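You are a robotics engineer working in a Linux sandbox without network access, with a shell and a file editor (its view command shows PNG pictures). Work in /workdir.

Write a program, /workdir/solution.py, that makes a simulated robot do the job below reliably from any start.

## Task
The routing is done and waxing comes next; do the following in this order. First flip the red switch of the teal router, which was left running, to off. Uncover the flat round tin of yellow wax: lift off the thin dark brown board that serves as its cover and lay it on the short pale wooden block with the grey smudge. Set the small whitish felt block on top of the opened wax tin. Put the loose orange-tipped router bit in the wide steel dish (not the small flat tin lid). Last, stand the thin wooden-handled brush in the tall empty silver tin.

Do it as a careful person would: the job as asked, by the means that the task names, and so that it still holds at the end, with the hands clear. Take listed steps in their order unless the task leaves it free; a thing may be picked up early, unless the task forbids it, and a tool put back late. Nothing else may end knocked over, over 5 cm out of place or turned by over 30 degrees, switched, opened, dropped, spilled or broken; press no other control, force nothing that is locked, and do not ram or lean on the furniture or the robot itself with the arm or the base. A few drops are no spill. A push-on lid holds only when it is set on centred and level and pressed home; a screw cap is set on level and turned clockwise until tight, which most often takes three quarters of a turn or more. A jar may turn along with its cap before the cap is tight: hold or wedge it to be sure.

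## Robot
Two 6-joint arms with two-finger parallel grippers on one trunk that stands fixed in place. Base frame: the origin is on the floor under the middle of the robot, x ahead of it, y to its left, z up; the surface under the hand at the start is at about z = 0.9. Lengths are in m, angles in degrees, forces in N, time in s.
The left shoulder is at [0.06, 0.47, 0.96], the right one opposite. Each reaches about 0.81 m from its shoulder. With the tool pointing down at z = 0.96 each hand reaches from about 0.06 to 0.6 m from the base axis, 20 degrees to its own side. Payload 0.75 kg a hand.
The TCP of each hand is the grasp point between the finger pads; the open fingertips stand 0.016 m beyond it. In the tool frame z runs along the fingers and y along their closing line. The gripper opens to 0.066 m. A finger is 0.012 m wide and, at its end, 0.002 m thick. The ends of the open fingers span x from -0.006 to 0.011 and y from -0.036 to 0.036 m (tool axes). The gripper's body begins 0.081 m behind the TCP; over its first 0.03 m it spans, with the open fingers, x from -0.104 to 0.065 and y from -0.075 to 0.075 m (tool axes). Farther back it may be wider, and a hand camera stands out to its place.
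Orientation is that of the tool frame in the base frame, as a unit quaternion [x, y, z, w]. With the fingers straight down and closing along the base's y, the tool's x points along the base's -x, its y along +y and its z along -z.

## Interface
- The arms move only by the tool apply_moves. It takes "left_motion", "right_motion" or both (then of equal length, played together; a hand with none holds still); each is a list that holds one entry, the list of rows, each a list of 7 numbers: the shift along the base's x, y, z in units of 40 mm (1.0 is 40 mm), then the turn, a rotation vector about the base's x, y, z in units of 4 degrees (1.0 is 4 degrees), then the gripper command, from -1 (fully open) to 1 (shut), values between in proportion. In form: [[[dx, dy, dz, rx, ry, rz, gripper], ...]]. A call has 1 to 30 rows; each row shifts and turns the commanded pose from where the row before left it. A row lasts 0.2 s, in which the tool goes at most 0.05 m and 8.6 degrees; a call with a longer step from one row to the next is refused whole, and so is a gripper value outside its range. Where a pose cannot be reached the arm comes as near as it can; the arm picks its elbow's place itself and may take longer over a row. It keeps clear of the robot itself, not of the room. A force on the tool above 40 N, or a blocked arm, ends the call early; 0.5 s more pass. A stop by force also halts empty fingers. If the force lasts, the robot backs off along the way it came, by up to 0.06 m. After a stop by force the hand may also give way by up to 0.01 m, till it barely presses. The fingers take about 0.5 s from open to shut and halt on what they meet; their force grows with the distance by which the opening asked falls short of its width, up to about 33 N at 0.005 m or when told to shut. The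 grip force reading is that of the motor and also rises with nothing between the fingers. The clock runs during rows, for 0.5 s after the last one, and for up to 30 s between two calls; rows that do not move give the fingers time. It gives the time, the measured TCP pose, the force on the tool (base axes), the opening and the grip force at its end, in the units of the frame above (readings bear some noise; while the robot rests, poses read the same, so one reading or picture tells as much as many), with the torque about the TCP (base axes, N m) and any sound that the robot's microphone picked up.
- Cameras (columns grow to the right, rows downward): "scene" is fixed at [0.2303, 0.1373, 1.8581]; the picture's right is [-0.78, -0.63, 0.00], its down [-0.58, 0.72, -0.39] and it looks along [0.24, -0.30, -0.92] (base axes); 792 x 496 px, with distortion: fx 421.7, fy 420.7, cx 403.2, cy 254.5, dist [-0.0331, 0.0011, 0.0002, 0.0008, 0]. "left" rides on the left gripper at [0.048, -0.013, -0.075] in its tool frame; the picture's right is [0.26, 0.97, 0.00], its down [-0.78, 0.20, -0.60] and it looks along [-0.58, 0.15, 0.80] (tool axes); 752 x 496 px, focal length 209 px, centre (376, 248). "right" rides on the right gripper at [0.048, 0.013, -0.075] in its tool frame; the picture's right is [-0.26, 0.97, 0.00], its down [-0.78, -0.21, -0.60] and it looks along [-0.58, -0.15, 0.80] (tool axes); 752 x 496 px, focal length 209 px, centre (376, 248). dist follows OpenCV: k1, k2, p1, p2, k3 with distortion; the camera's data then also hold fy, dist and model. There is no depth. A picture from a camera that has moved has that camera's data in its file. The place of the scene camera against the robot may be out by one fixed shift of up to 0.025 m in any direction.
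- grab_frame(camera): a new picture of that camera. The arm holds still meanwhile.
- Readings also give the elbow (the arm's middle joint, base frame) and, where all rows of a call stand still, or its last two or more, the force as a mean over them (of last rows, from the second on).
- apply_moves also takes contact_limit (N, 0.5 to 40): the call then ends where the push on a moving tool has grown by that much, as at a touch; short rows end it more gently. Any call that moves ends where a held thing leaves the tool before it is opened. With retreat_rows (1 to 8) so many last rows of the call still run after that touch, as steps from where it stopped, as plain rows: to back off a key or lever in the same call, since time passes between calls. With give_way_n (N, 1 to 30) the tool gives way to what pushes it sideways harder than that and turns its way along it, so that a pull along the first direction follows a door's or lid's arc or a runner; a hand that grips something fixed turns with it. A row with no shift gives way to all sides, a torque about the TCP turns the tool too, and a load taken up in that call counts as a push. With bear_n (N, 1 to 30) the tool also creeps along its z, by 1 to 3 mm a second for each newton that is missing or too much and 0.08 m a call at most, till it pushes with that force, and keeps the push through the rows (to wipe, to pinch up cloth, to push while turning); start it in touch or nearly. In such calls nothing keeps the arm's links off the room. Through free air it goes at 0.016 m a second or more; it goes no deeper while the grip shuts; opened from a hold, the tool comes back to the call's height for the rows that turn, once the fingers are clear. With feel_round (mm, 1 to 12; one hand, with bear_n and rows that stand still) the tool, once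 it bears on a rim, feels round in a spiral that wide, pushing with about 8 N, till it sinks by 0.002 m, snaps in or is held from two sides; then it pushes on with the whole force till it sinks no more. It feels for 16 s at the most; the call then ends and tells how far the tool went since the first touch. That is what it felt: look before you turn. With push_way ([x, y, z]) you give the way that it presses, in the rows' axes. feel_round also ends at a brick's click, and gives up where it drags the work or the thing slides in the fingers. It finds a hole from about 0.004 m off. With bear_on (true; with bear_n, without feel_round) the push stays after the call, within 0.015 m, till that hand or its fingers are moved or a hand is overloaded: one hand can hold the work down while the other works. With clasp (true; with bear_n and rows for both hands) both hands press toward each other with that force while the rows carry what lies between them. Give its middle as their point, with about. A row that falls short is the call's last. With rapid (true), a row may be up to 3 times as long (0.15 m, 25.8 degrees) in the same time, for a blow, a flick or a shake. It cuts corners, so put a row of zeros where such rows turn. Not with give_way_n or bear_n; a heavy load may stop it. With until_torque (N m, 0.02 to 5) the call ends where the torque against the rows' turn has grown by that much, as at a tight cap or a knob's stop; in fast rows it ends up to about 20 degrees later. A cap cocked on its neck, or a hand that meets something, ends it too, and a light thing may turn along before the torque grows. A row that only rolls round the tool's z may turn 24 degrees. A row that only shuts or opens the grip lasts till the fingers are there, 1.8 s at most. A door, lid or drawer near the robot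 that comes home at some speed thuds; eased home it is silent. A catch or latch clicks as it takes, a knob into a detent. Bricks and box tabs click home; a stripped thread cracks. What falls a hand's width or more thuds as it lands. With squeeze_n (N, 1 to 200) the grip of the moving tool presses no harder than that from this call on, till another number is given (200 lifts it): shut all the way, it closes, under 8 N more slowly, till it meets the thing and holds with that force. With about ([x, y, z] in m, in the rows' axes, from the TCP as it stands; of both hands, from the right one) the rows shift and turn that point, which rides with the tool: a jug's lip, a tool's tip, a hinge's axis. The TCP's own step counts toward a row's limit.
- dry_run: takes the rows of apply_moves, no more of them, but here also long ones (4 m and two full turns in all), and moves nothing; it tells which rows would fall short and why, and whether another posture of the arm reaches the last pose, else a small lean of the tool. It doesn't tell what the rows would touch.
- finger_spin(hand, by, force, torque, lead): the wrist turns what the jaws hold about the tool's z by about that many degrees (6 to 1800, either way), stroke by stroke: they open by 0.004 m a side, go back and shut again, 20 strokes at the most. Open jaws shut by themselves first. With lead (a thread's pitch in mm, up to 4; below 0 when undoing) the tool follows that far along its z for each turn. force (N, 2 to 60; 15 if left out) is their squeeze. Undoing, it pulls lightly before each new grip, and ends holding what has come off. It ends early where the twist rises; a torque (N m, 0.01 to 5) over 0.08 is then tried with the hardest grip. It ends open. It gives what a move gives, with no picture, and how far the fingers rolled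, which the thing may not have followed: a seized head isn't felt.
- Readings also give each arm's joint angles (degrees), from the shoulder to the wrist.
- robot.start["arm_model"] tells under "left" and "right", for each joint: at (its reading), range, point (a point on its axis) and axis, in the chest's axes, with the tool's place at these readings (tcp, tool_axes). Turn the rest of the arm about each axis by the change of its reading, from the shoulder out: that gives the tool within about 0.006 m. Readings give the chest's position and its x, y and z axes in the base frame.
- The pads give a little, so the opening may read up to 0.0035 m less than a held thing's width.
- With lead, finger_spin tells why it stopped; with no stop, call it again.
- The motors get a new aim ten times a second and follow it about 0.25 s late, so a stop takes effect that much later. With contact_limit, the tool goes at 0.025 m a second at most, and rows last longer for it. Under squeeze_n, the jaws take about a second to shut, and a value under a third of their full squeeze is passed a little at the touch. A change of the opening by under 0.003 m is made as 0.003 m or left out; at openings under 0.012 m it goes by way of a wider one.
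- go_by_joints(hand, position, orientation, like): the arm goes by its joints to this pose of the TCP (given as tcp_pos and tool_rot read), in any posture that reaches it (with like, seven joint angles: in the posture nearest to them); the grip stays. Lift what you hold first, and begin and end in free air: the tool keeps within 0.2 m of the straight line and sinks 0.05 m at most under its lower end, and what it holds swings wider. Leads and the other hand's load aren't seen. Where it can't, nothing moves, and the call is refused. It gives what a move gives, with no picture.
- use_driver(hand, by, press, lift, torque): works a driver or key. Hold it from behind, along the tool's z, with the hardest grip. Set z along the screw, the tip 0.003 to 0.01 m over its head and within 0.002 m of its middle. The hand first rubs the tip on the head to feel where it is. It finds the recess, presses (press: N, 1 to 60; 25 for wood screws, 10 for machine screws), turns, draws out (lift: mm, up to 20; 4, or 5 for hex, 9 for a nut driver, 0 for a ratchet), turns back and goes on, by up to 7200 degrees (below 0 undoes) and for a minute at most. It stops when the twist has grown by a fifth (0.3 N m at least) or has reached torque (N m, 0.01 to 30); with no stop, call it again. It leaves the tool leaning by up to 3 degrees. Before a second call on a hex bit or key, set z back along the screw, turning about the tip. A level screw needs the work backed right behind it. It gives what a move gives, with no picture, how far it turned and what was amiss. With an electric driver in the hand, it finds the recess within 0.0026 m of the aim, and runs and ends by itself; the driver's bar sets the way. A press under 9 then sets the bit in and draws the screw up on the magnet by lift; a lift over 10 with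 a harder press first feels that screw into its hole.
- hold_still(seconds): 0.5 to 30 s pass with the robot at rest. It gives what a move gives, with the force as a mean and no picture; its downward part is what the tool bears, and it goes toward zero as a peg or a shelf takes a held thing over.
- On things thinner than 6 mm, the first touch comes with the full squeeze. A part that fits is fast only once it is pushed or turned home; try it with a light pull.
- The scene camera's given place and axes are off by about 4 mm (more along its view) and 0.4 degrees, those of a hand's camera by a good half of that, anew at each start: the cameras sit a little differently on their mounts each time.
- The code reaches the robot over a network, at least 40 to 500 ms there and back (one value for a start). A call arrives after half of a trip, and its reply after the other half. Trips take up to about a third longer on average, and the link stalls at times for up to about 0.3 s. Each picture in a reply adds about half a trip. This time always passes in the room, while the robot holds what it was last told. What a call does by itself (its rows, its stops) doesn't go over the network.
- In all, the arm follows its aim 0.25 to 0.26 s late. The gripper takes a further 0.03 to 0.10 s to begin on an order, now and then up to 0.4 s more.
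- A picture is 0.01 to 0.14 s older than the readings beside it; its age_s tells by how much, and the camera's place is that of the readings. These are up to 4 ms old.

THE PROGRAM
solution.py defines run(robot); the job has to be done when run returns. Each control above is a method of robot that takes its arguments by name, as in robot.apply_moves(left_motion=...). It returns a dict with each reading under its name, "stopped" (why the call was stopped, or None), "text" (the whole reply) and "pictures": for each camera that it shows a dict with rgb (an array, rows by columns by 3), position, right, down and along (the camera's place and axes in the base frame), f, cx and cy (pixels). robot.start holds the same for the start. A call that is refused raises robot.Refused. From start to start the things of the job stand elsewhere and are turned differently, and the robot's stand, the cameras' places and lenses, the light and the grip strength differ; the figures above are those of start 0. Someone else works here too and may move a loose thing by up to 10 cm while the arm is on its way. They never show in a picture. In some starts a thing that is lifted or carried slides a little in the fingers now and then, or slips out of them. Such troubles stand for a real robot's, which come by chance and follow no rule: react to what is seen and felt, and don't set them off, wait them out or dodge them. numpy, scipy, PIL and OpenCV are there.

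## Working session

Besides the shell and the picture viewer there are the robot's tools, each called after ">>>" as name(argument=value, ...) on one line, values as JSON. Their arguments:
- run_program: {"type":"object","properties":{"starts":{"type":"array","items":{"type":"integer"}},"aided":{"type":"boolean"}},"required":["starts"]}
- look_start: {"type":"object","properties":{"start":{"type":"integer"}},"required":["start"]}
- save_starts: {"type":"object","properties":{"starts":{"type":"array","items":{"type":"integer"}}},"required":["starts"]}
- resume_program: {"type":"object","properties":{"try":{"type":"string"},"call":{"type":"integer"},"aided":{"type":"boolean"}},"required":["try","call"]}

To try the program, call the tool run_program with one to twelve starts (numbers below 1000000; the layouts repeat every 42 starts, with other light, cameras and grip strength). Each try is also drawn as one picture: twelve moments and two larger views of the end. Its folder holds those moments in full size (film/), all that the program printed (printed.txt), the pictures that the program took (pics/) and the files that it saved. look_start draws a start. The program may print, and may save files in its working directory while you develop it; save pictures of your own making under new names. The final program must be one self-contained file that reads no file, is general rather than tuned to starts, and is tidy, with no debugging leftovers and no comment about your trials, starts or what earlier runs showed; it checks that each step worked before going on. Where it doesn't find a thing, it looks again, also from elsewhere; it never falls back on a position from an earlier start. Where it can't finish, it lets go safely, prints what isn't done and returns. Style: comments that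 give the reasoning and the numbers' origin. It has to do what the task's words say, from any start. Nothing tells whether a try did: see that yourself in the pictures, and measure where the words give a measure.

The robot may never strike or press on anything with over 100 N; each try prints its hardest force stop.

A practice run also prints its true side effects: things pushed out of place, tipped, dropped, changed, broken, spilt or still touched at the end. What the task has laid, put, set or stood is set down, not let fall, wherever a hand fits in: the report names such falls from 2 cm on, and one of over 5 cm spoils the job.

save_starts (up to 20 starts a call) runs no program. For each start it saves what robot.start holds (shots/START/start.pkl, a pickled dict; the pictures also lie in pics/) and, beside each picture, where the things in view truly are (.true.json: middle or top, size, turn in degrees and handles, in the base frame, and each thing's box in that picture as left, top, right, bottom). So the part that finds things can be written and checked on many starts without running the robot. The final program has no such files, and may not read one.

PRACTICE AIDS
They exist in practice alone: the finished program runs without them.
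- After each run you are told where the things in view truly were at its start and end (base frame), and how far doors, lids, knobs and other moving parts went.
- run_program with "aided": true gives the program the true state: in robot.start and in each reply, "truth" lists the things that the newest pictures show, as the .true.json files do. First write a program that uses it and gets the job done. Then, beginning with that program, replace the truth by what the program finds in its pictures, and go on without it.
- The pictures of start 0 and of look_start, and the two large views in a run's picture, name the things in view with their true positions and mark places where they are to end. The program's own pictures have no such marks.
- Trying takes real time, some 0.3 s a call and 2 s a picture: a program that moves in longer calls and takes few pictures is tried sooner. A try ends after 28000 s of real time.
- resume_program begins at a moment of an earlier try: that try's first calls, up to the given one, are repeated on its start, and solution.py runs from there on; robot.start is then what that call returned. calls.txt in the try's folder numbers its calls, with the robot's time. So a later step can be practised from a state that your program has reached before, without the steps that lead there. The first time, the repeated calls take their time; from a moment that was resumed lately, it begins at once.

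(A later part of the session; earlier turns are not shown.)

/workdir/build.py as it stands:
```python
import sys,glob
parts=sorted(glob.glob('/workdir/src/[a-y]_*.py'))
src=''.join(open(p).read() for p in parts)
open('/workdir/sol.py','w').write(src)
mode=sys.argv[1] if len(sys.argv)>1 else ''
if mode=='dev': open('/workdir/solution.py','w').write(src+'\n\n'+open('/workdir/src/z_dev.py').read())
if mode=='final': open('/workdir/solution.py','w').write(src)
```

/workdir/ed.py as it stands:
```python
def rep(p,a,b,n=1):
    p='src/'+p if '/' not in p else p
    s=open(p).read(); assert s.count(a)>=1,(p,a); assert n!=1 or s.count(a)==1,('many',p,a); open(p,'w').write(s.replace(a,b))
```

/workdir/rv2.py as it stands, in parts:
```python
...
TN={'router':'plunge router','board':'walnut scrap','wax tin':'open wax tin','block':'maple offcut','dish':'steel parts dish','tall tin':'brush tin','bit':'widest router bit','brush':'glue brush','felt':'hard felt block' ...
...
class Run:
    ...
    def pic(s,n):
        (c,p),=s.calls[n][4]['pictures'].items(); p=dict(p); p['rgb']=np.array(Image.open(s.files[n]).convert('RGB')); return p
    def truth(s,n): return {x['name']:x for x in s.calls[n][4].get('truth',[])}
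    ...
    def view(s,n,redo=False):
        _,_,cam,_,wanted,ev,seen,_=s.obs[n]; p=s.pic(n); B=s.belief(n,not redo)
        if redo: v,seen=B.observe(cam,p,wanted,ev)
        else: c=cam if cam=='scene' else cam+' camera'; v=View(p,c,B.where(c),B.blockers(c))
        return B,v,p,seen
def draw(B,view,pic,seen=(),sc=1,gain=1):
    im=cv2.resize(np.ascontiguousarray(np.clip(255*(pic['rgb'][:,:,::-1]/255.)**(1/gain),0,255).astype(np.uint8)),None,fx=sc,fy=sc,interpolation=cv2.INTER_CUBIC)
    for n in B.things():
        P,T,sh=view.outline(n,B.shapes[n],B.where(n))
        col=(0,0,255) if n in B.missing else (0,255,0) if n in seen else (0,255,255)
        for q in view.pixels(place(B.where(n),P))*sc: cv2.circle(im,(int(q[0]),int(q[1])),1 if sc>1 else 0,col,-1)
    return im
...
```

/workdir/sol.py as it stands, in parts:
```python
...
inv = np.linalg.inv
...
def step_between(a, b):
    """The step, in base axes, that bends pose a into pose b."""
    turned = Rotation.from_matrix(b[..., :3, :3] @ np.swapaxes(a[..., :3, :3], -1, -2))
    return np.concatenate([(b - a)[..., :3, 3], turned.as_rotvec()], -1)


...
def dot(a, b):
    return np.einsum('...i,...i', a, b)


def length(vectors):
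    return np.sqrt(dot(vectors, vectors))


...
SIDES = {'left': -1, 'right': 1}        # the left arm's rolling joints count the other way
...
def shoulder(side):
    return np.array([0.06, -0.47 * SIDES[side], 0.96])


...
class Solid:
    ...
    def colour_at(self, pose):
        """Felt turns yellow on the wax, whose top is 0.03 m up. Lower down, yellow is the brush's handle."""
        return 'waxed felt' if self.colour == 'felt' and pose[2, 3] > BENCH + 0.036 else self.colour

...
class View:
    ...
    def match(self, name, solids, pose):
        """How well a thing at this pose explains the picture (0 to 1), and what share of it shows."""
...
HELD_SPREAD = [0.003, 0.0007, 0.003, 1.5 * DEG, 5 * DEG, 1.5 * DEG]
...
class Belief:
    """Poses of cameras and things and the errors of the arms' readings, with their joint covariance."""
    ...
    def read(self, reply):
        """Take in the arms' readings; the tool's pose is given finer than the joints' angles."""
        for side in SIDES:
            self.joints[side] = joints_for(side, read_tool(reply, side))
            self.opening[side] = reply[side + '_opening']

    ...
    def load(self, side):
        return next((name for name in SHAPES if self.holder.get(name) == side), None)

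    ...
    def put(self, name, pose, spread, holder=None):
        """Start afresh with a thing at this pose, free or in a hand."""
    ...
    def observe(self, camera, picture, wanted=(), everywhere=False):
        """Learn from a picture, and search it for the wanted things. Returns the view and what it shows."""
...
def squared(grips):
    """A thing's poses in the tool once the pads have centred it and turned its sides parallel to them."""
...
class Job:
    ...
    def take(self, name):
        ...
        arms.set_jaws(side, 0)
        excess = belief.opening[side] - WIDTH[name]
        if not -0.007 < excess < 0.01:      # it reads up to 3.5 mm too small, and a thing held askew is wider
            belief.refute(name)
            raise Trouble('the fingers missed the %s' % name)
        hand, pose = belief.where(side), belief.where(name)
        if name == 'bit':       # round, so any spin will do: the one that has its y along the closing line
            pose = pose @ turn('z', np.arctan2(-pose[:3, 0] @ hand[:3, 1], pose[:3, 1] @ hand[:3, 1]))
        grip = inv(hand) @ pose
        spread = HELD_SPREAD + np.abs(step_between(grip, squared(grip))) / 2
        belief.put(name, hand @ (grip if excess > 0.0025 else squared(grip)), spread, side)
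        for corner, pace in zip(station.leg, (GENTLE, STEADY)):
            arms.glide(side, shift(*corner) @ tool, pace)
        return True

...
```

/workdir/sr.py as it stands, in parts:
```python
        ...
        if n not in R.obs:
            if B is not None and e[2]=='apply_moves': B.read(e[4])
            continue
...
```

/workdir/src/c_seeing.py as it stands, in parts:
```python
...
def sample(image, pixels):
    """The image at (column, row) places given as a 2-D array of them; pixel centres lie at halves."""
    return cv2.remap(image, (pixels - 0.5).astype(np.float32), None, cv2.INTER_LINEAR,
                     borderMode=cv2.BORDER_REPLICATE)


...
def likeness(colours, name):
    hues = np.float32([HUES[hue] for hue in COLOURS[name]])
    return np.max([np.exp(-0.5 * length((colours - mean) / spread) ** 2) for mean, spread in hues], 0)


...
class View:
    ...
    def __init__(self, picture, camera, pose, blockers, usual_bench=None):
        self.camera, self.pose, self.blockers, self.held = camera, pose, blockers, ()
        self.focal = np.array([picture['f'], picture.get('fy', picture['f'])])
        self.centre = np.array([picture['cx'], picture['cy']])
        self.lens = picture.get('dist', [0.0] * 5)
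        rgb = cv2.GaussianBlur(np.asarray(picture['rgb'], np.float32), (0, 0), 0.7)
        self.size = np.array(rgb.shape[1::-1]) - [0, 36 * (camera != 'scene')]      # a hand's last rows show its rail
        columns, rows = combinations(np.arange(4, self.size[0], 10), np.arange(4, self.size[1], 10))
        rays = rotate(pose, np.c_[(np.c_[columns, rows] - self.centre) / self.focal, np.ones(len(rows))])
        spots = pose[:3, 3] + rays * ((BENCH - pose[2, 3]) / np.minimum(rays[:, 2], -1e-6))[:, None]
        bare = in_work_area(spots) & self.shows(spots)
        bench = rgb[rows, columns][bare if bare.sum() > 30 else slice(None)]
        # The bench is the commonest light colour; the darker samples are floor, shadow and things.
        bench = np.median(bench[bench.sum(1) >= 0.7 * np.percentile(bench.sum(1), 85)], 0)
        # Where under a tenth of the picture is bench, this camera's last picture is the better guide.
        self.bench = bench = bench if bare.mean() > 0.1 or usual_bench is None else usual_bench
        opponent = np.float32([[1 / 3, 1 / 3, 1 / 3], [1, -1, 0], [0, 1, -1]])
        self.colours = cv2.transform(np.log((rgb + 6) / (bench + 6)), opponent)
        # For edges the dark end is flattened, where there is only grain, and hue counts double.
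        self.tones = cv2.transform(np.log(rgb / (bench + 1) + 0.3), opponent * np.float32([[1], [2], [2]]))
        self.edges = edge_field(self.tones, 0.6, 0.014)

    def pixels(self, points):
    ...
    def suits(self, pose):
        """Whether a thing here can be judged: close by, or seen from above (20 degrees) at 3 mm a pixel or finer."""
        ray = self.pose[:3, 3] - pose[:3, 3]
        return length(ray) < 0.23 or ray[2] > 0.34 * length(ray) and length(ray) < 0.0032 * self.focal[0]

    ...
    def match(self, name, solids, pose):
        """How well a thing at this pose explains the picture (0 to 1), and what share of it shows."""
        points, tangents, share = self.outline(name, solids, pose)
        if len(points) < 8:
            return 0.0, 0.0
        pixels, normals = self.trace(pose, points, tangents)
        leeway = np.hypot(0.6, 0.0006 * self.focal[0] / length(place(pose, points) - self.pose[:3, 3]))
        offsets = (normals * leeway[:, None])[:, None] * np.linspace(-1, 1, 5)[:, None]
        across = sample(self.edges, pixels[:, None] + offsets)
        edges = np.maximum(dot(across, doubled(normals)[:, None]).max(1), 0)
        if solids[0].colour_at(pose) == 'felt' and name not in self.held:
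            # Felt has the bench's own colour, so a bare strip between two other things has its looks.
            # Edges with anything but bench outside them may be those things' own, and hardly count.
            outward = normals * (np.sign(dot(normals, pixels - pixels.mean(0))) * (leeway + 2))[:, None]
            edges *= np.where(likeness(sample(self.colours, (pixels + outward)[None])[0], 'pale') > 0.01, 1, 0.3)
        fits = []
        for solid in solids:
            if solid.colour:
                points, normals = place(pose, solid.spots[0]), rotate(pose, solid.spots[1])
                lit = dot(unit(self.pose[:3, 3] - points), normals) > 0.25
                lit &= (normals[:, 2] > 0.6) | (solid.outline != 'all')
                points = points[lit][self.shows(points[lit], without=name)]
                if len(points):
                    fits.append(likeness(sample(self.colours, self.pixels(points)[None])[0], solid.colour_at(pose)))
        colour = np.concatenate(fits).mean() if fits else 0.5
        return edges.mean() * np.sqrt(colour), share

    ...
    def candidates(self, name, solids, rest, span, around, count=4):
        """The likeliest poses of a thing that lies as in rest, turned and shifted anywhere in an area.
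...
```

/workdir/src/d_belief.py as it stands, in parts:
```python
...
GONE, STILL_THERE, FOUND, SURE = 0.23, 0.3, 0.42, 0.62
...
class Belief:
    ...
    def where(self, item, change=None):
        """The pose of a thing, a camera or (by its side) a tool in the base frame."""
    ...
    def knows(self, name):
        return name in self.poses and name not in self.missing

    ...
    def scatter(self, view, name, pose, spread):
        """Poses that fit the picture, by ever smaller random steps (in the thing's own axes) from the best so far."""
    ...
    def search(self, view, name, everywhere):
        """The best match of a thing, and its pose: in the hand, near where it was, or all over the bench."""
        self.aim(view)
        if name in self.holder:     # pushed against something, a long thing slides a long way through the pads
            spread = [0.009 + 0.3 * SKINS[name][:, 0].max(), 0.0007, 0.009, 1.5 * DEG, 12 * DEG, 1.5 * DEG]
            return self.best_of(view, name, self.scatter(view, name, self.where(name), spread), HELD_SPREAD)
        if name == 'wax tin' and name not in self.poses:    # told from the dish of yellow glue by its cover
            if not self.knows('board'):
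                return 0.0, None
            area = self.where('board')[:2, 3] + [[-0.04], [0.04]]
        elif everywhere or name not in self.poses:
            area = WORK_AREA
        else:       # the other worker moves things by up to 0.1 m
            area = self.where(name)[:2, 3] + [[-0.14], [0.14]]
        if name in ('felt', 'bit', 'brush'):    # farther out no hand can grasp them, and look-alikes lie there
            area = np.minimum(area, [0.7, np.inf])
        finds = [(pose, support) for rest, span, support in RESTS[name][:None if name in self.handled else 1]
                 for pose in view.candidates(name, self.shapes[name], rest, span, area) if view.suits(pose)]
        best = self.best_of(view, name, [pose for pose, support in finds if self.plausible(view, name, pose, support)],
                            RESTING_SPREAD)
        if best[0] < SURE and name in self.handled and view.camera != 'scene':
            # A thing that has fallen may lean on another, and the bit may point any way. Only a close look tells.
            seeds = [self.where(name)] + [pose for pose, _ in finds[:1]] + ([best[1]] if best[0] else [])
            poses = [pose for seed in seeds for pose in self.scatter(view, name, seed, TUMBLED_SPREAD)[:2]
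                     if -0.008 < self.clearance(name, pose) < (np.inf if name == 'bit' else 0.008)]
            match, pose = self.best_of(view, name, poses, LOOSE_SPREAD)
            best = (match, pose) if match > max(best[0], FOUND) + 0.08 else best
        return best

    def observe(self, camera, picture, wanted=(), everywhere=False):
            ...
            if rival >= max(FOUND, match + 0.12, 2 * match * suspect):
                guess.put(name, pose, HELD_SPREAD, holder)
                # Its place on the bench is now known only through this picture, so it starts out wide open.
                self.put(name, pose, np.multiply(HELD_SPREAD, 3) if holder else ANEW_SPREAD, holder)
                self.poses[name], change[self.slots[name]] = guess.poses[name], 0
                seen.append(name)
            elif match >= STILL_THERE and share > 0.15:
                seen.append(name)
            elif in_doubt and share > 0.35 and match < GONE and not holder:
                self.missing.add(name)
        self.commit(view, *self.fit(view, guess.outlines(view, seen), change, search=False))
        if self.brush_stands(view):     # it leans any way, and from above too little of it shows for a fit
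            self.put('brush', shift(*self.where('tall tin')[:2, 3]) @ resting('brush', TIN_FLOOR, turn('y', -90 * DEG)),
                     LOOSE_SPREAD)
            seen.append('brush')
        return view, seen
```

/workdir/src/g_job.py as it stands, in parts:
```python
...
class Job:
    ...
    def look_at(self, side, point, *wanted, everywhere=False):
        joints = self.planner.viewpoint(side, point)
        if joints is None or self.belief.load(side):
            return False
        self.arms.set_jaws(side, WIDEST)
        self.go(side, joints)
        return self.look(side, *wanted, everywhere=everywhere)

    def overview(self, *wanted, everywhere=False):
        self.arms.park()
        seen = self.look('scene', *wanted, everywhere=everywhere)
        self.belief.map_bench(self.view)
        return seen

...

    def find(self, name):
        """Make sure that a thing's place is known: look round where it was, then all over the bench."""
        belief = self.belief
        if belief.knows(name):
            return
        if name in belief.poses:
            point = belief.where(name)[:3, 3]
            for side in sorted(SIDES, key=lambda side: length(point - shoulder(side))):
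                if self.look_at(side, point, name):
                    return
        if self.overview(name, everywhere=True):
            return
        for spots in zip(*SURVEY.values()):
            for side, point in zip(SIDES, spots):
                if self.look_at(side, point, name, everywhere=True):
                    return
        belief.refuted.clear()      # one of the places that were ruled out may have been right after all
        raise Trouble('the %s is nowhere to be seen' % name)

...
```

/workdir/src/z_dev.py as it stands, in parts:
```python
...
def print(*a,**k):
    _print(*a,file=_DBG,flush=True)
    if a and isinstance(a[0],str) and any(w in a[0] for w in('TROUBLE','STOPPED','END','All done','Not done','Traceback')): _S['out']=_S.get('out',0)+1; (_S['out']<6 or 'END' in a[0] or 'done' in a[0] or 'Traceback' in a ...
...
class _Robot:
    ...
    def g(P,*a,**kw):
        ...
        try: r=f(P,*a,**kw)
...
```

View /workdir/v/a.png

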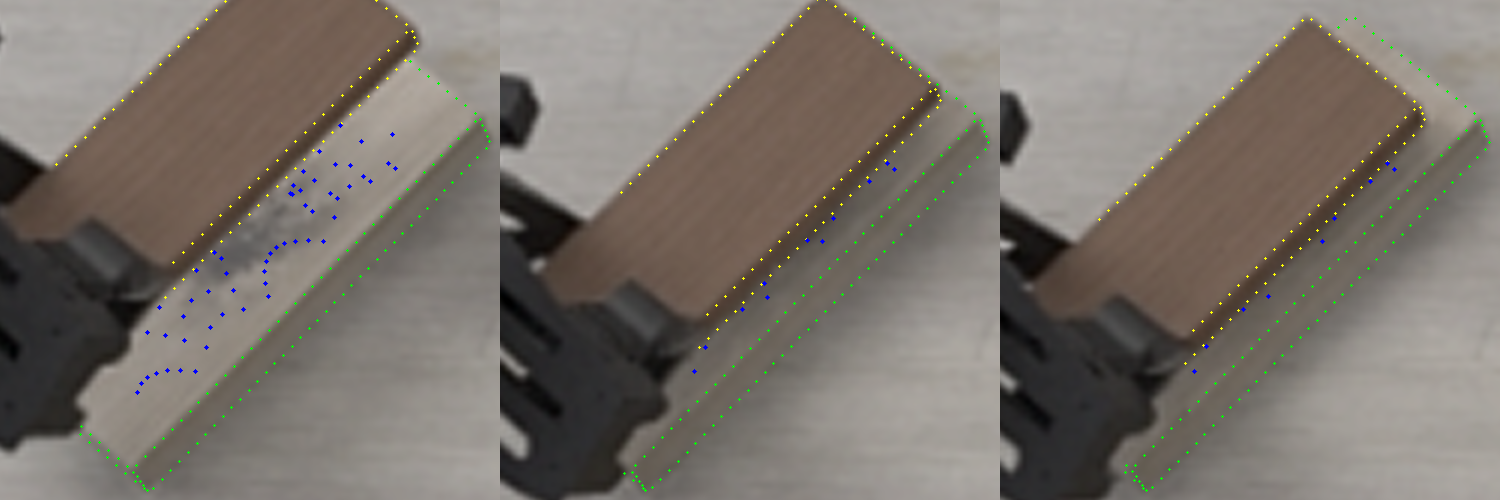

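```bash
cd /workdir && export OMP_NUM_THREADS=1 && python3 - <<'EOF'
from ed import rep
rep('c_seeing.py','''                    fits.append(likeness(sample(self.colours, self.pixels(points)[None])[0], solid.colour_at(pose)))
        colour = np.concatenate(fits).mean() if fits else 0.5
''','''                    fits.extend(likeness(sample(self.colours, self.pixels(points)[None])[0], solid.colour_at(pose)))
        # A few spots beside what hides the rest lie in its shadow, so they are made up to 24 with middling ones.
        colour = np.mean(fits + [0.5] * (24 - len(fits)))
''')
rep('d_belief.py','''                 for pose in view.candidates(name, self.shapes[name], rest, span, area) if view.suits(pose)]
''','''                 for pose in view.candidates(name, self.shapes[name], rest, span, area) if view.suits(pose)]
        if name == 'bit' and view.camera != 'scene':    # seen aslant, its tall head is drawn out in a plan
            finds += [(self.scatter(view, name, pose, [0.01, 0.01, 0, 0, 0, 0])[0], support)
                      for pose, support in finds if abs(pose[2, 2]) > 0.7]
''')
rep('d_belief.py','''            elif in_doubt and share > 0.35 and match < GONE and not holder:
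                self.missing.add(name)
''','''            elif in_doubt and share > 0.35 and match < GONE and not holder:
                self.missing.add(name)
            if rival > GONE and name not in seen:
                view.hunches[name] = pose
''')
rep('c_seeing.py','''        self.camera, self.pose, self.blockers, self.held = camera, pose, blockers, ()
''','''        self.camera, self.pose, self.blockers, self.held = camera, pose, blockers, ()
        self.hunches = {}       # where things were half seen: too poorly to be believed, but worth a close look
''')
rep('g_job.py','''    def find(self, name):
        """Make sure that a thing's place is known: look round where it was, then all over the bench."""
        belief = self.belief
        if belief.knows(name):
            return
        if name in belief.poses:
            point = belief.where(name)[:3, 3]
            for side in sorted(SIDES, key=lambda side: length(point - shoulder(side))):
                if self.look_at(side, point, name):
                    return
        if self.overview(name, everywhere=True):
            return
''','''    def inspect(self, name, pose):
        """Look for a thing round a pose, with the nearer hand first."""
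        sides = sorted(SIDES, key=lambda side: length(pose[:3, 3] - shoulder(side)))
        return any(self.look_at(side, pose[:3, 3], name, everywhere=name in self.view.hunches) for side in sides)

    def find(self, name):
        """Make sure that a thing's place is known: look round where it was, then all over the bench."""
        belief = self.belief
        if belief.knows(name) or name in belief.poses and self.inspect(name, belief.where(name)):
            return
        if self.overview(name, everywhere=True):
            return
        if name in self.view.hunches and self.inspect(name, self.view.hunches[name], everywhere=True):
            return
''')
rep('g_job.py','''    def inspect(self, name, pose):''','''    def inspect(self, name, pose, everywhere=False):''')
rep('g_job.py','''everywhere=name in self.view.hunches)''','''everywhere=everywhere)''')
EOF
python3 build.py; python3 - <<'EOF'
from rv2 import *
R=Run('021.223')
for n in (3,5,8,11,13,16,19,22,25,28,33,36):
    t=time.time(); B,v,p,seen=R.view(n,True)
    print(n,v.camera,'bit' in seen, B.where('bit')[:3,3]*1e3 if 'bit' in B.poses else None,{k:q[:2,3]*1e3 for k,q in v.hunches.items()},round(time.time()-t,1))
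EOF
cat nd.py | head -40
```

```text
3 scene False None {'bit': array([560.53, -49.95])} 11.0
5 left camera False None {'bit': array([671.05, 201.3 ])} 1.8
8 right camera False None {} 1.7
11 scene False None {'bit': array([561.54, -34.95])} 0.4
13 left camera False None {'bit': array([670.71, 207.12])} 1.4
16 right camera False None {} 1.2
19 left camera True [562.29 -38.39 929.8 ] {} 1.1
22 right camera False None {} 0.9
25 left camera False None {'bit': array([732.72, 246.14])} 1.1
28 right camera True [561.38 -40.75 929.78] {} 1.0
33 left camera True [733.37 250.51 930.1 ] {} 1.2
36 right camera False None {} 1.0
"""nudges of standing things, large reach misses, weak looks"""
from rv2 import *
import re
for d in sorted(glob.glob(sys.argv[1]),key=lambda d:int(d.split('start')[1])):
    R=Run(d); last={}; o=''
    for n in sorted(R.calls):
        for t,x in R.truth(n).items():
            k={v:k for k,v in TN.items()}.get(t,t); c=np.array(x['centre'])
            if k in DESTINATION or 'switch' in k or 'router bit' in k or 'battery' in k or 'base' in k or 'dog' in k or 'size' not in x: continue
            if k in last and length((c-last[k][1])[:2])>.0025: o+=f' [{k} {last[k][0]}-{n} {length(c-last[k][1])*1e3:.0f}mm]'
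            last[k]=(n,c)
    txt=open(d+'/dbg.txt').read()
    ms=[(int(a),float(b)) for a,b in re.findall(r'(\d+)   reach x\d miss ([\d.]+)',txt) if float(b)>9]
    print(d[5:],o,'| miss',' '.join('%d:%.0f'%m for m in ms),'| drags',txt.count(' drag ')//2,'stopovers',len(set(re.findall(r'leave .* into bench',txt)))>0,flush=True)
```

```bash
cd /workdir && export OMP_NUM_THREADS=1 && python3 rv2.py 021.223:33,13,25 redo; python3 - <<'EOF'
from rv2 import *
R=Run('021.223')
for k,x in R.truth(33).items():
    if length(np.array(x['centre'][:2])-[.7,.23])<.15: print(k,x['centre'],x.get('size'))
import json
xs=[]
for d in sorted(glob.glob('shots/*')):
    f=glob.glob(d+'/pics/*scene*.true.json')
    if f:
        j=json.load(open(f[0])); j=j if isinstance(j,list) else j.get('things',j)
        xs+=[x['centre'][:2] for x in j if x['name']=='widest router bit']
xs=np.array(xs); print(len(xs),xs.min(0),xs.max(0))
EOF
```

```text
maple offcut [0.599, 0.209, 0.91] [0.16, 0.058, 0.02]
sanding block [0.77, 0.2, 0.915] [0.11, 0.062, 0.03]
40 [ 0.3  -0.24] [ 0.56 -0.01]
```

View /workdir/v/a.png

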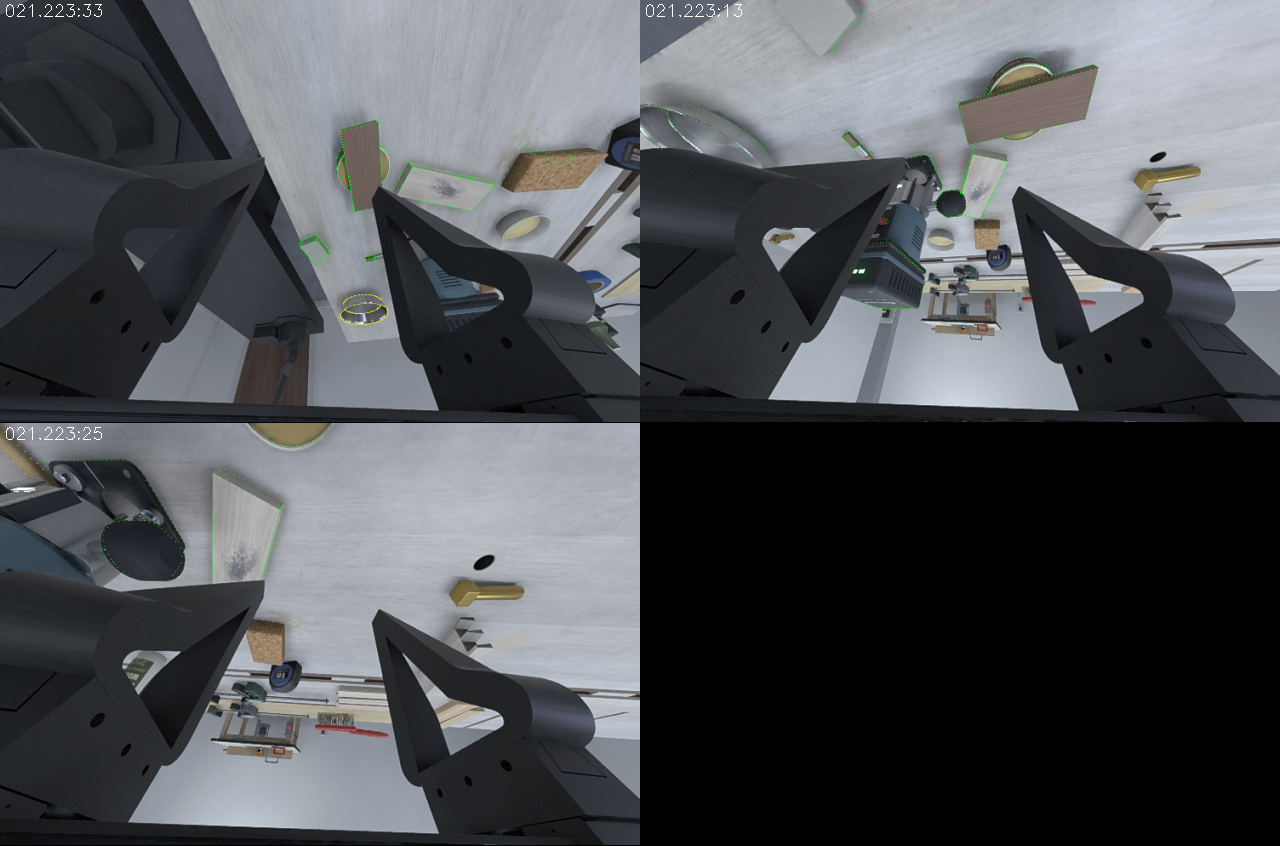

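```bash
cd /workdir && export OMP_NUM_THREADS=1 && cat > bf.py <<'EOF'
"""search for an unknown bit in all early hand pictures: true and false matches"""
import sys
from rv2 import *
res=[]
for d in sorted(sum([glob.glob('runs/'+g) for g in sys.argv[1].split(',')],[])):
    R=Run(d); c=None
    for n in sorted(R.calls):
        if TN['bit'] in R.truth(n): c=np.array(R.truth(n)[TN['bit']]['centre']); break
    for n in [n for n in sorted(R.obs) if R.obs[n][2]!='scene' and len(R.obs[n][3]['holder'])==2 and 'bit' not in R.obs[n][3]['handled']][:9]:
        B,v,p,seen=R.view(n); B.poses.pop('bit',None); B.refuted=[]
        t=R.truth(n).get(TN['bit']); cc=np.array(t['centre']) if t else c
        m,pose=B.search(v,'bit',True)
        sc=B.scatter; B.scatter=lambda v,n,p,s:p[None]; m0,pose0=B.search(v,'bit',True)
        f=lambda m,q:(round(float(m),2),bool(m>0 and length(q[:2,3]-cc[:2])<.02))
        res.append(f(m,pose)+f(m0,pose0))
        if m>.36 and not res[-1][1]: print(d[5:],n,res[-1],pose[:2,3],flush=True)
r=np.array(res,float); print(len(r))
for k,(a,b) in {'new':(0,1),'old':(2,3)}.items():
    print(k,[(th,int(((r[:,a]>th)&(r[:,b]>0)).sum()),int(((r[:,a]>th)&(r[:,b]==0)).sum())) for th in(.3,.42,.5,.55,.6)])
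EOF
python3 - <<'EOF'
from ed import rep
rep('d_belief.py','''            finds += [(self.scatter(view, name, pose, [0.01, 0.01, 0, 0, 0, 0])[0], support)
                      for pose, support in finds if abs(pose[2, 2]) > 0.7]
''','''            finds += [(self.scatter(view, name, pose, [0.006, 0.006, 0, 0, 0, 0])[0], support)
                      for pose, support in finds if abs(pose[2, 2]) > 0.7]
''')
EOF
python3 build.py; (timeout 570 python3 bf.py '021_*' > o1.txt 2>&1 & timeout 570 python3 bf.py '016_*' > o2.txt 2>&1; wait); cat o1.txt o2.txt
```

```text
021_start225 5 (0.4, False, 0.26, False) [0.72 0.15]
021_start226 8 (0.4, False, 0.4, False) [0.7  0.07]
021_start226 15 (0.41, False, 0.27, False) [0.67 0.12]
021_start226 53 (0.39, False, 0.31, False) [0.69 0.18]
021_start228 25 (0.39, False, 0.29, False) [0.72 0.06]
021_start233 12 (0.39, False, 0.38, False) [0.66 0.1 ]
108
new [(0.3, 26, 10), (0.42, 26, 0), (0.5, 23, 0), (0.55, 20, 0), (0.6, 16, 0)]
old [(0.3, 12, 9), (0.42, 5, 0), (0.5, 5, 0), (0.55, 5, 0), (0.6, 4, 0)]
016_start42 12 (0.38, False, 0.38, False) [0.67 0.05]
016_start53 5 (0.39, False, 0.23, False) [0.72 0.15]
016_start60 5 (0.41, False, 0.25, False) [0.73 0.13]
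016_start60 26 (0.39, False, 0.39, False) [0.7  0.06]
016_start74 5 (0.4, False, 0.26, False) [0.73 0.14]
108
new [(0.3, 28, 22), (0.42, 28, 0), (0.5, 25, 0), (0.55, 24, 0), (0.6, 18, 0)]
old [(0.3, 16, 8), (0.42, 11, 0), (0.5, 10, 0), (0.55, 10, 0), (0.6, 6, 0)]
```

```bash
cd /workdir && export OMP_NUM_THREADS=1 && python3 - <<'EOF'
from ed import rep
rep('c_seeing.py','''        if solids[0].colour_at(pose) == 'felt' and name not in self.held:
            # Felt has the bench's own colour, so a bare strip between two other things has its looks.
            # Edges with anything but bench outside them may be those things' own, and hardly count.
            outward = normals * (np.sign(dot(normals, pixels - pixels.mean(0))) * (leeway + 2))[:, None]
            edges *= np.where(likeness(sample(self.colours, (pixels + outward)[None])[0], 'pale') > 0.01, 1, 0.3)
''','''        outward = normals * (np.sign(dot(normals, pixels - pixels.mean(0))) * (leeway + 2))[:, None]
        outside, inside = sample(self.colours, np.stack([pixels + outward, pixels - outward]))
        if solids[0].colour_at(pose) == 'felt' and name not in self.held:
            # Felt has the bench's own colour, so a bare strip between two other things has its looks.
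            # Edges with anything but bench outside them may be those things' own, and hardly count.
            edges *= np.where(likeness(outside, 'pale') > 0.01, 1, 0.3)
        if name == 'bit':       # nor do edges with orange on both sides, such as the specks of cork
            edges *= np.where(np.minimum(likeness(outside, 'orange'), likeness(inside, 'orange')) < 0.15, 1, 0.3)
''')
EOF
python3 build.py; (timeout 570 python3 bf.py '021_*' > o1.txt 2>&1 & timeout 570 python3 bf.py '016_*' > o2.txt 2>&1; wait); cat o1.txt o2.txt
```

```text
021_start226 15 (0.36, False, 0.18, False) [0.67 0.12]
021_start233 12 (0.39, False, 0.38, False) [0.66 0.1 ]
108
new [(0.3, 26, 6), (0.42, 26, 0), (0.5, 23, 0), (0.55, 20, 0), (0.6, 16, 0)]
old [(0.3, 10, 3), (0.42, 5, 0), (0.5, 5, 0), (0.55, 5, 0), (0.6, 4, 0)]
016_start42 12 (0.38, False, 0.38, False) [0.67 0.05]
016_start60 5 (0.36, False, 0.22, False) [0.73 0.13]
108
new [(0.3, 28, 12), (0.42, 28, 0), (0.5, 25, 0), (0.55, 24, 0), (0.6, 18, 0)]
old [(0.3, 15, 4), (0.42, 11, 0), (0.5, 10, 0), (0.55, 10, 0), (0.6, 6, 0)]
```

```bash
cd /workdir && export OMP_NUM_THREADS=1 && python3 sr.py 014_start33 brush -v | cut -c1-200; cat > sv.py <<'EOF'
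"""sv.py run first n1,n2.. name: sequential replay from look `first`, draw chosen looks"""
import sys
from rv2 import *
R=Run(sys.argv[1]); first=int(sys.argv[2]); show=list(map(int,sys.argv[3].split(','))); name=sys.argv[4]; B=R.belief(first,False); ims=[]
for n in range(first,max(show)+1):
    e=R.calls[n]
    if n not in R.obs:
        if e[2]=='apply_moves': B.read(e[4])
        continue
    _,_,cam,_,wanted,ev,oseen,_=R.obs[n]; p=R.pic(n); v,seen=B.observe(cam,p,wanted,ev)
    if n in show:
        sc=3 if cam=='scene' else 2; im=draw(B,v,p,seen,sc,1.5); c=np.clip(v.pixels(B.where(name)[None,:3,3])[0]*sc,300,np.array(im.shape[1::-1])-300).astype(int); im=im[c[1]-300:c[1]+300,c[0]-250:c[0]+250].copy()
        cv2.putText(im,f'{n}',(4,16),0,.55,(255,255,255),1); ims.append(im)
while len(ims)%3: ims.append(ims[0]*0)
cv2.imwrite('v/a.png',np.vstack([np.hstack(ims[i:i+3]) for i in range(0,len(ims),3)]))
EOF
```

```text
014_start33 145 right brush old [-3. -1. -1.] new [-3. -0. -1.] [('brush', True, False, [0.71, 0.78]), ('tall tin', False, False, [0.0, 0.0])]
014_start33 177 right brush old [-0. -1. -2.] new [9. 6. 3.] [('brush', True, False, [0.45, 0.65]), ('tall tin', True, False, [0.5, 0.53])]
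014_start33 179 right brush old [-2. -0.  3.] new [ 7. -7.  5.] [('brush', False, False, [0.42, 0.65]), ('tall tin', True, False, [0.64, 0.47])]
014_start33 181 right brush old [-1.  3. -1.] new [10. -6.  4.] [('brush', False, False, [0.39, 0.65]), ('tall tin', True, False, [0.58, 0.54])]
014_start33 182 scene brush old [ 0. -0.  2.] new [11.  4. -2.] [('brush', True, False, [0.34, 0.8]), ('tall tin', True, False, [0.76, 0.66])]
014_start33 185 right brush old [1. 2. 1.] new [12.  4. -4.] [('brush', False, False, [0.22, 0.72]), ('tall tin', False, False, [0.26, 0.37])]
014_start33 186 scene brush old [ 1.  1. -1.] new [13.  5. -4.] [('brush', False, False, [0.16, 0.71]), ('tall tin', True, False, [0.61, 0.47])]
brush 4 xy old [1.6 2.3 2.8 3.  3.1] new [12.6 13.3 13.7 14.  14.1] z old [0.8 1.9 2.4] new [4.1 4.2 4.3]
```

```bash
cd /workdir && export OMP_NUM_THREADS=1 && ./dd 014.33 168 190 "brush"; python3 sv.py 014.33 177 177,179,181,182,185,186 brush
```

```text
169 reach x2 miss 1.0 [ 0.7 -0.4 0.4]
170 t338 look right 0.1s brush 0.74/1.0 mv0 e[ 4 -2 0]
173 reach x3 miss 6.9 [-1.7 2.8 5.1]
174 shut 13.0
175 reach x1 miss 7.8 [ 0.4 -4.6 -5.3]
176 reach x1 miss 6.3 [-0.1 -1. -5.3]
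177 t347 look right 0.2s brush 0.68/0.4 mv9 e[ 3 -3 -2]
177 leave right cost 0.2 az 60 tilt 66 q [15 31 76 72 43 92] into tall tin leg [ 0 0 107] 0.0s
179 t352 look right 0.5s brush 0.48/0.4 mv4 e[ 3 -3 3]
179 leave right cost 0.5 az 61 tilt 68 q [14 32 75 76 44 89] into tall tin leg [ 0 0 107] 0.0s
181 t355 look right 0.5s brush 0.52/0.4 mv5 e[ 4 0 -1]
182 t355 look scene 0.2s brush 0.54/0.9 mv5 e[ 4 -2 2]
182 leave right cost 0.6 az 58 tilt 67 q [15 30 78 75 40 89] into tall tin leg [ 0 0 107] 0.0s
183 reach x1 miss 3.3 [ 0.1 0.7 -3. ]
184 reach x1 miss 2.7 [-1.4 0.3 1.8]
185 t362 look right 0.5s brush 0.49/0.4 mv4 e[5 0 1]
186 t362 look scene 0.3s brush 0.39/0.7 mv3 e[ 4 -2 -1]
187 reach x1 miss 4.4 [-0. -0.3 4.1]
189 reach x1 miss 2.1 [ 0.4 0.6 -1.7]
```

View /workdir/v/a.png

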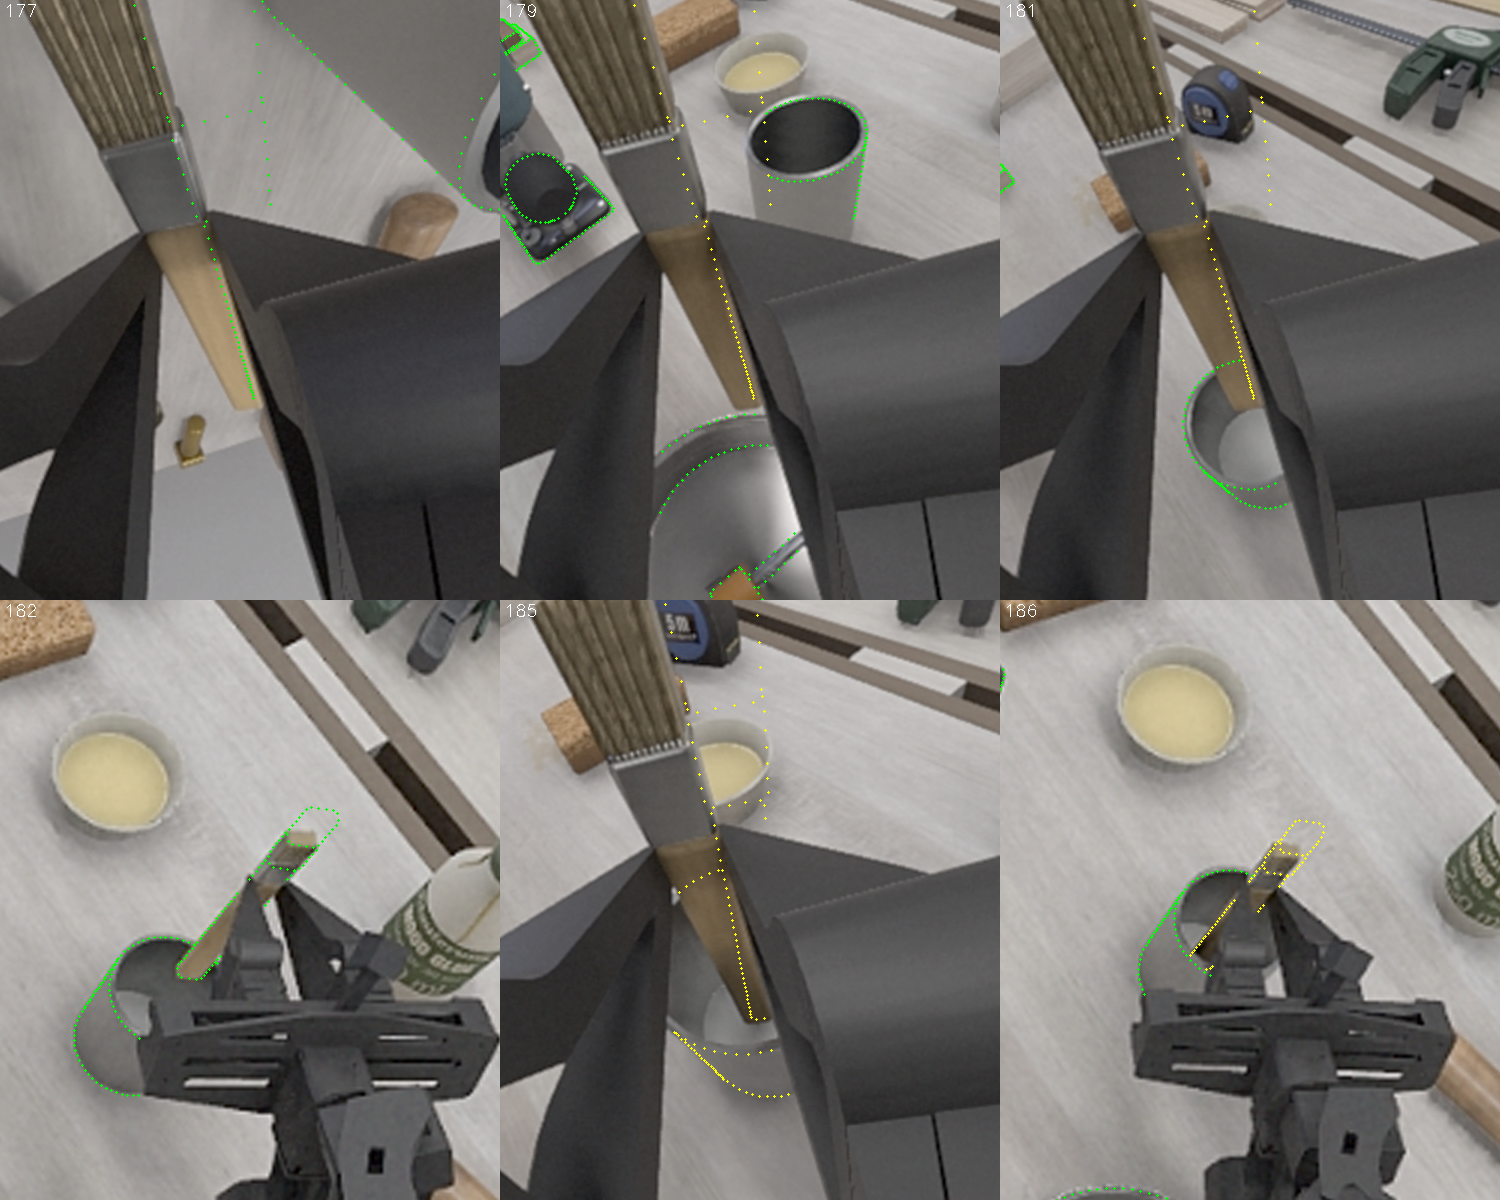

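```bash
cd /workdir && export OMP_NUM_THREADS=1 && python3 - <<'EOF'
from rv2 import *
R=Run('014.33'); B=R.belief(177,False); p=R.pic(177)
def desc(g): return (g[:3,3]*1e3).round(1),'x',g[:3,0].round(2),'y',g[:3,1].round(2)
print(desc(B.poses['brush']),np.sqrt(np.diag(B.covariance))[B.slots['brush']]*[1e3,1e3,1e3,57,57,57])
print('old',desc(R.belief(177).poses['brush']))
f=Belief.search
def s(B,v,n,e):
    r=f(B,v,n,e); print('search',n,r[0],v.match(n,B.shapes[n],B.where(n)),desc(B.poses[n]),desc(inv(B.where('right'))@r[1])); return r
Belief.search=s
v,seen=B.observe('right',p,('brush',)); print(desc(B.poses['brush']))
EOF
```

```text
(array([-22.7,   0. ,  27.3]), 'x', array([ 0.94,  0.  , -0.35]), 'y', array([ 0., -1., -0.])) [ 4.04  7.21  4.58 12.74  4.97  8.88]
old (array([-26.8,  -0.3,  29.5]), 'x', array([ 0.92, -0.  , -0.4 ]), 'y', array([ 0.03, -1.  ,  0.06]))
search brush 0.2842492077852201 (np.float64(0.3145878992312414), np.float64(0.38181818181818183)) (array([-25. ,  13.7,  28.5]), 'x', array([ 0.9 , -0.01, -0.44]), 'y', array([ 0.06, -0.99,  0.15])) (array([-26.4,  13.8,  23.6]), 'x', array([ 0.95, -0.01, -0.32]), 'y', array([ 0.05, -0.98,  0.19]))
(array([-25.4,  11.8,  26.6]), 'x', array([ 0.91,  0.02, -0.42]), 'y', array([ 0.06, -0.99,  0.08]))
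```

```bash
cd /workdir && export OMP_NUM_THREADS=1 && python3 - <<'EOF'
from ed import rep
rep('g_job.py','''        grip = inv(hand) @ pose
        spread = HELD_SPREAD + np.abs(step_between(grip, squared(grip))) / 2
        belief.put(name, hand @ (grip if excess > 0.0025 else squared(grip)), spread, side)
''','''        # Half of what closing did to the thing is in doubt; along the closing line far less, unless it is askew.
        grip, askew = inv(hand) @ pose, excess > 0.0025
        doubt = np.abs(step_between(grip, squared(grip))) * [0.5, 0.5 if askew else 0.1, 0.5, 0.5, 0.5, 0.5]
        belief.put(name, hand @ (grip if askew else squared(grip)), HELD_SPREAD + doubt, side)
''')
EOF
python3 build.py; python3 build.py dev; awk 'length>120' sol.py; python3 -c "import solution"
```

```text
(no output)
```

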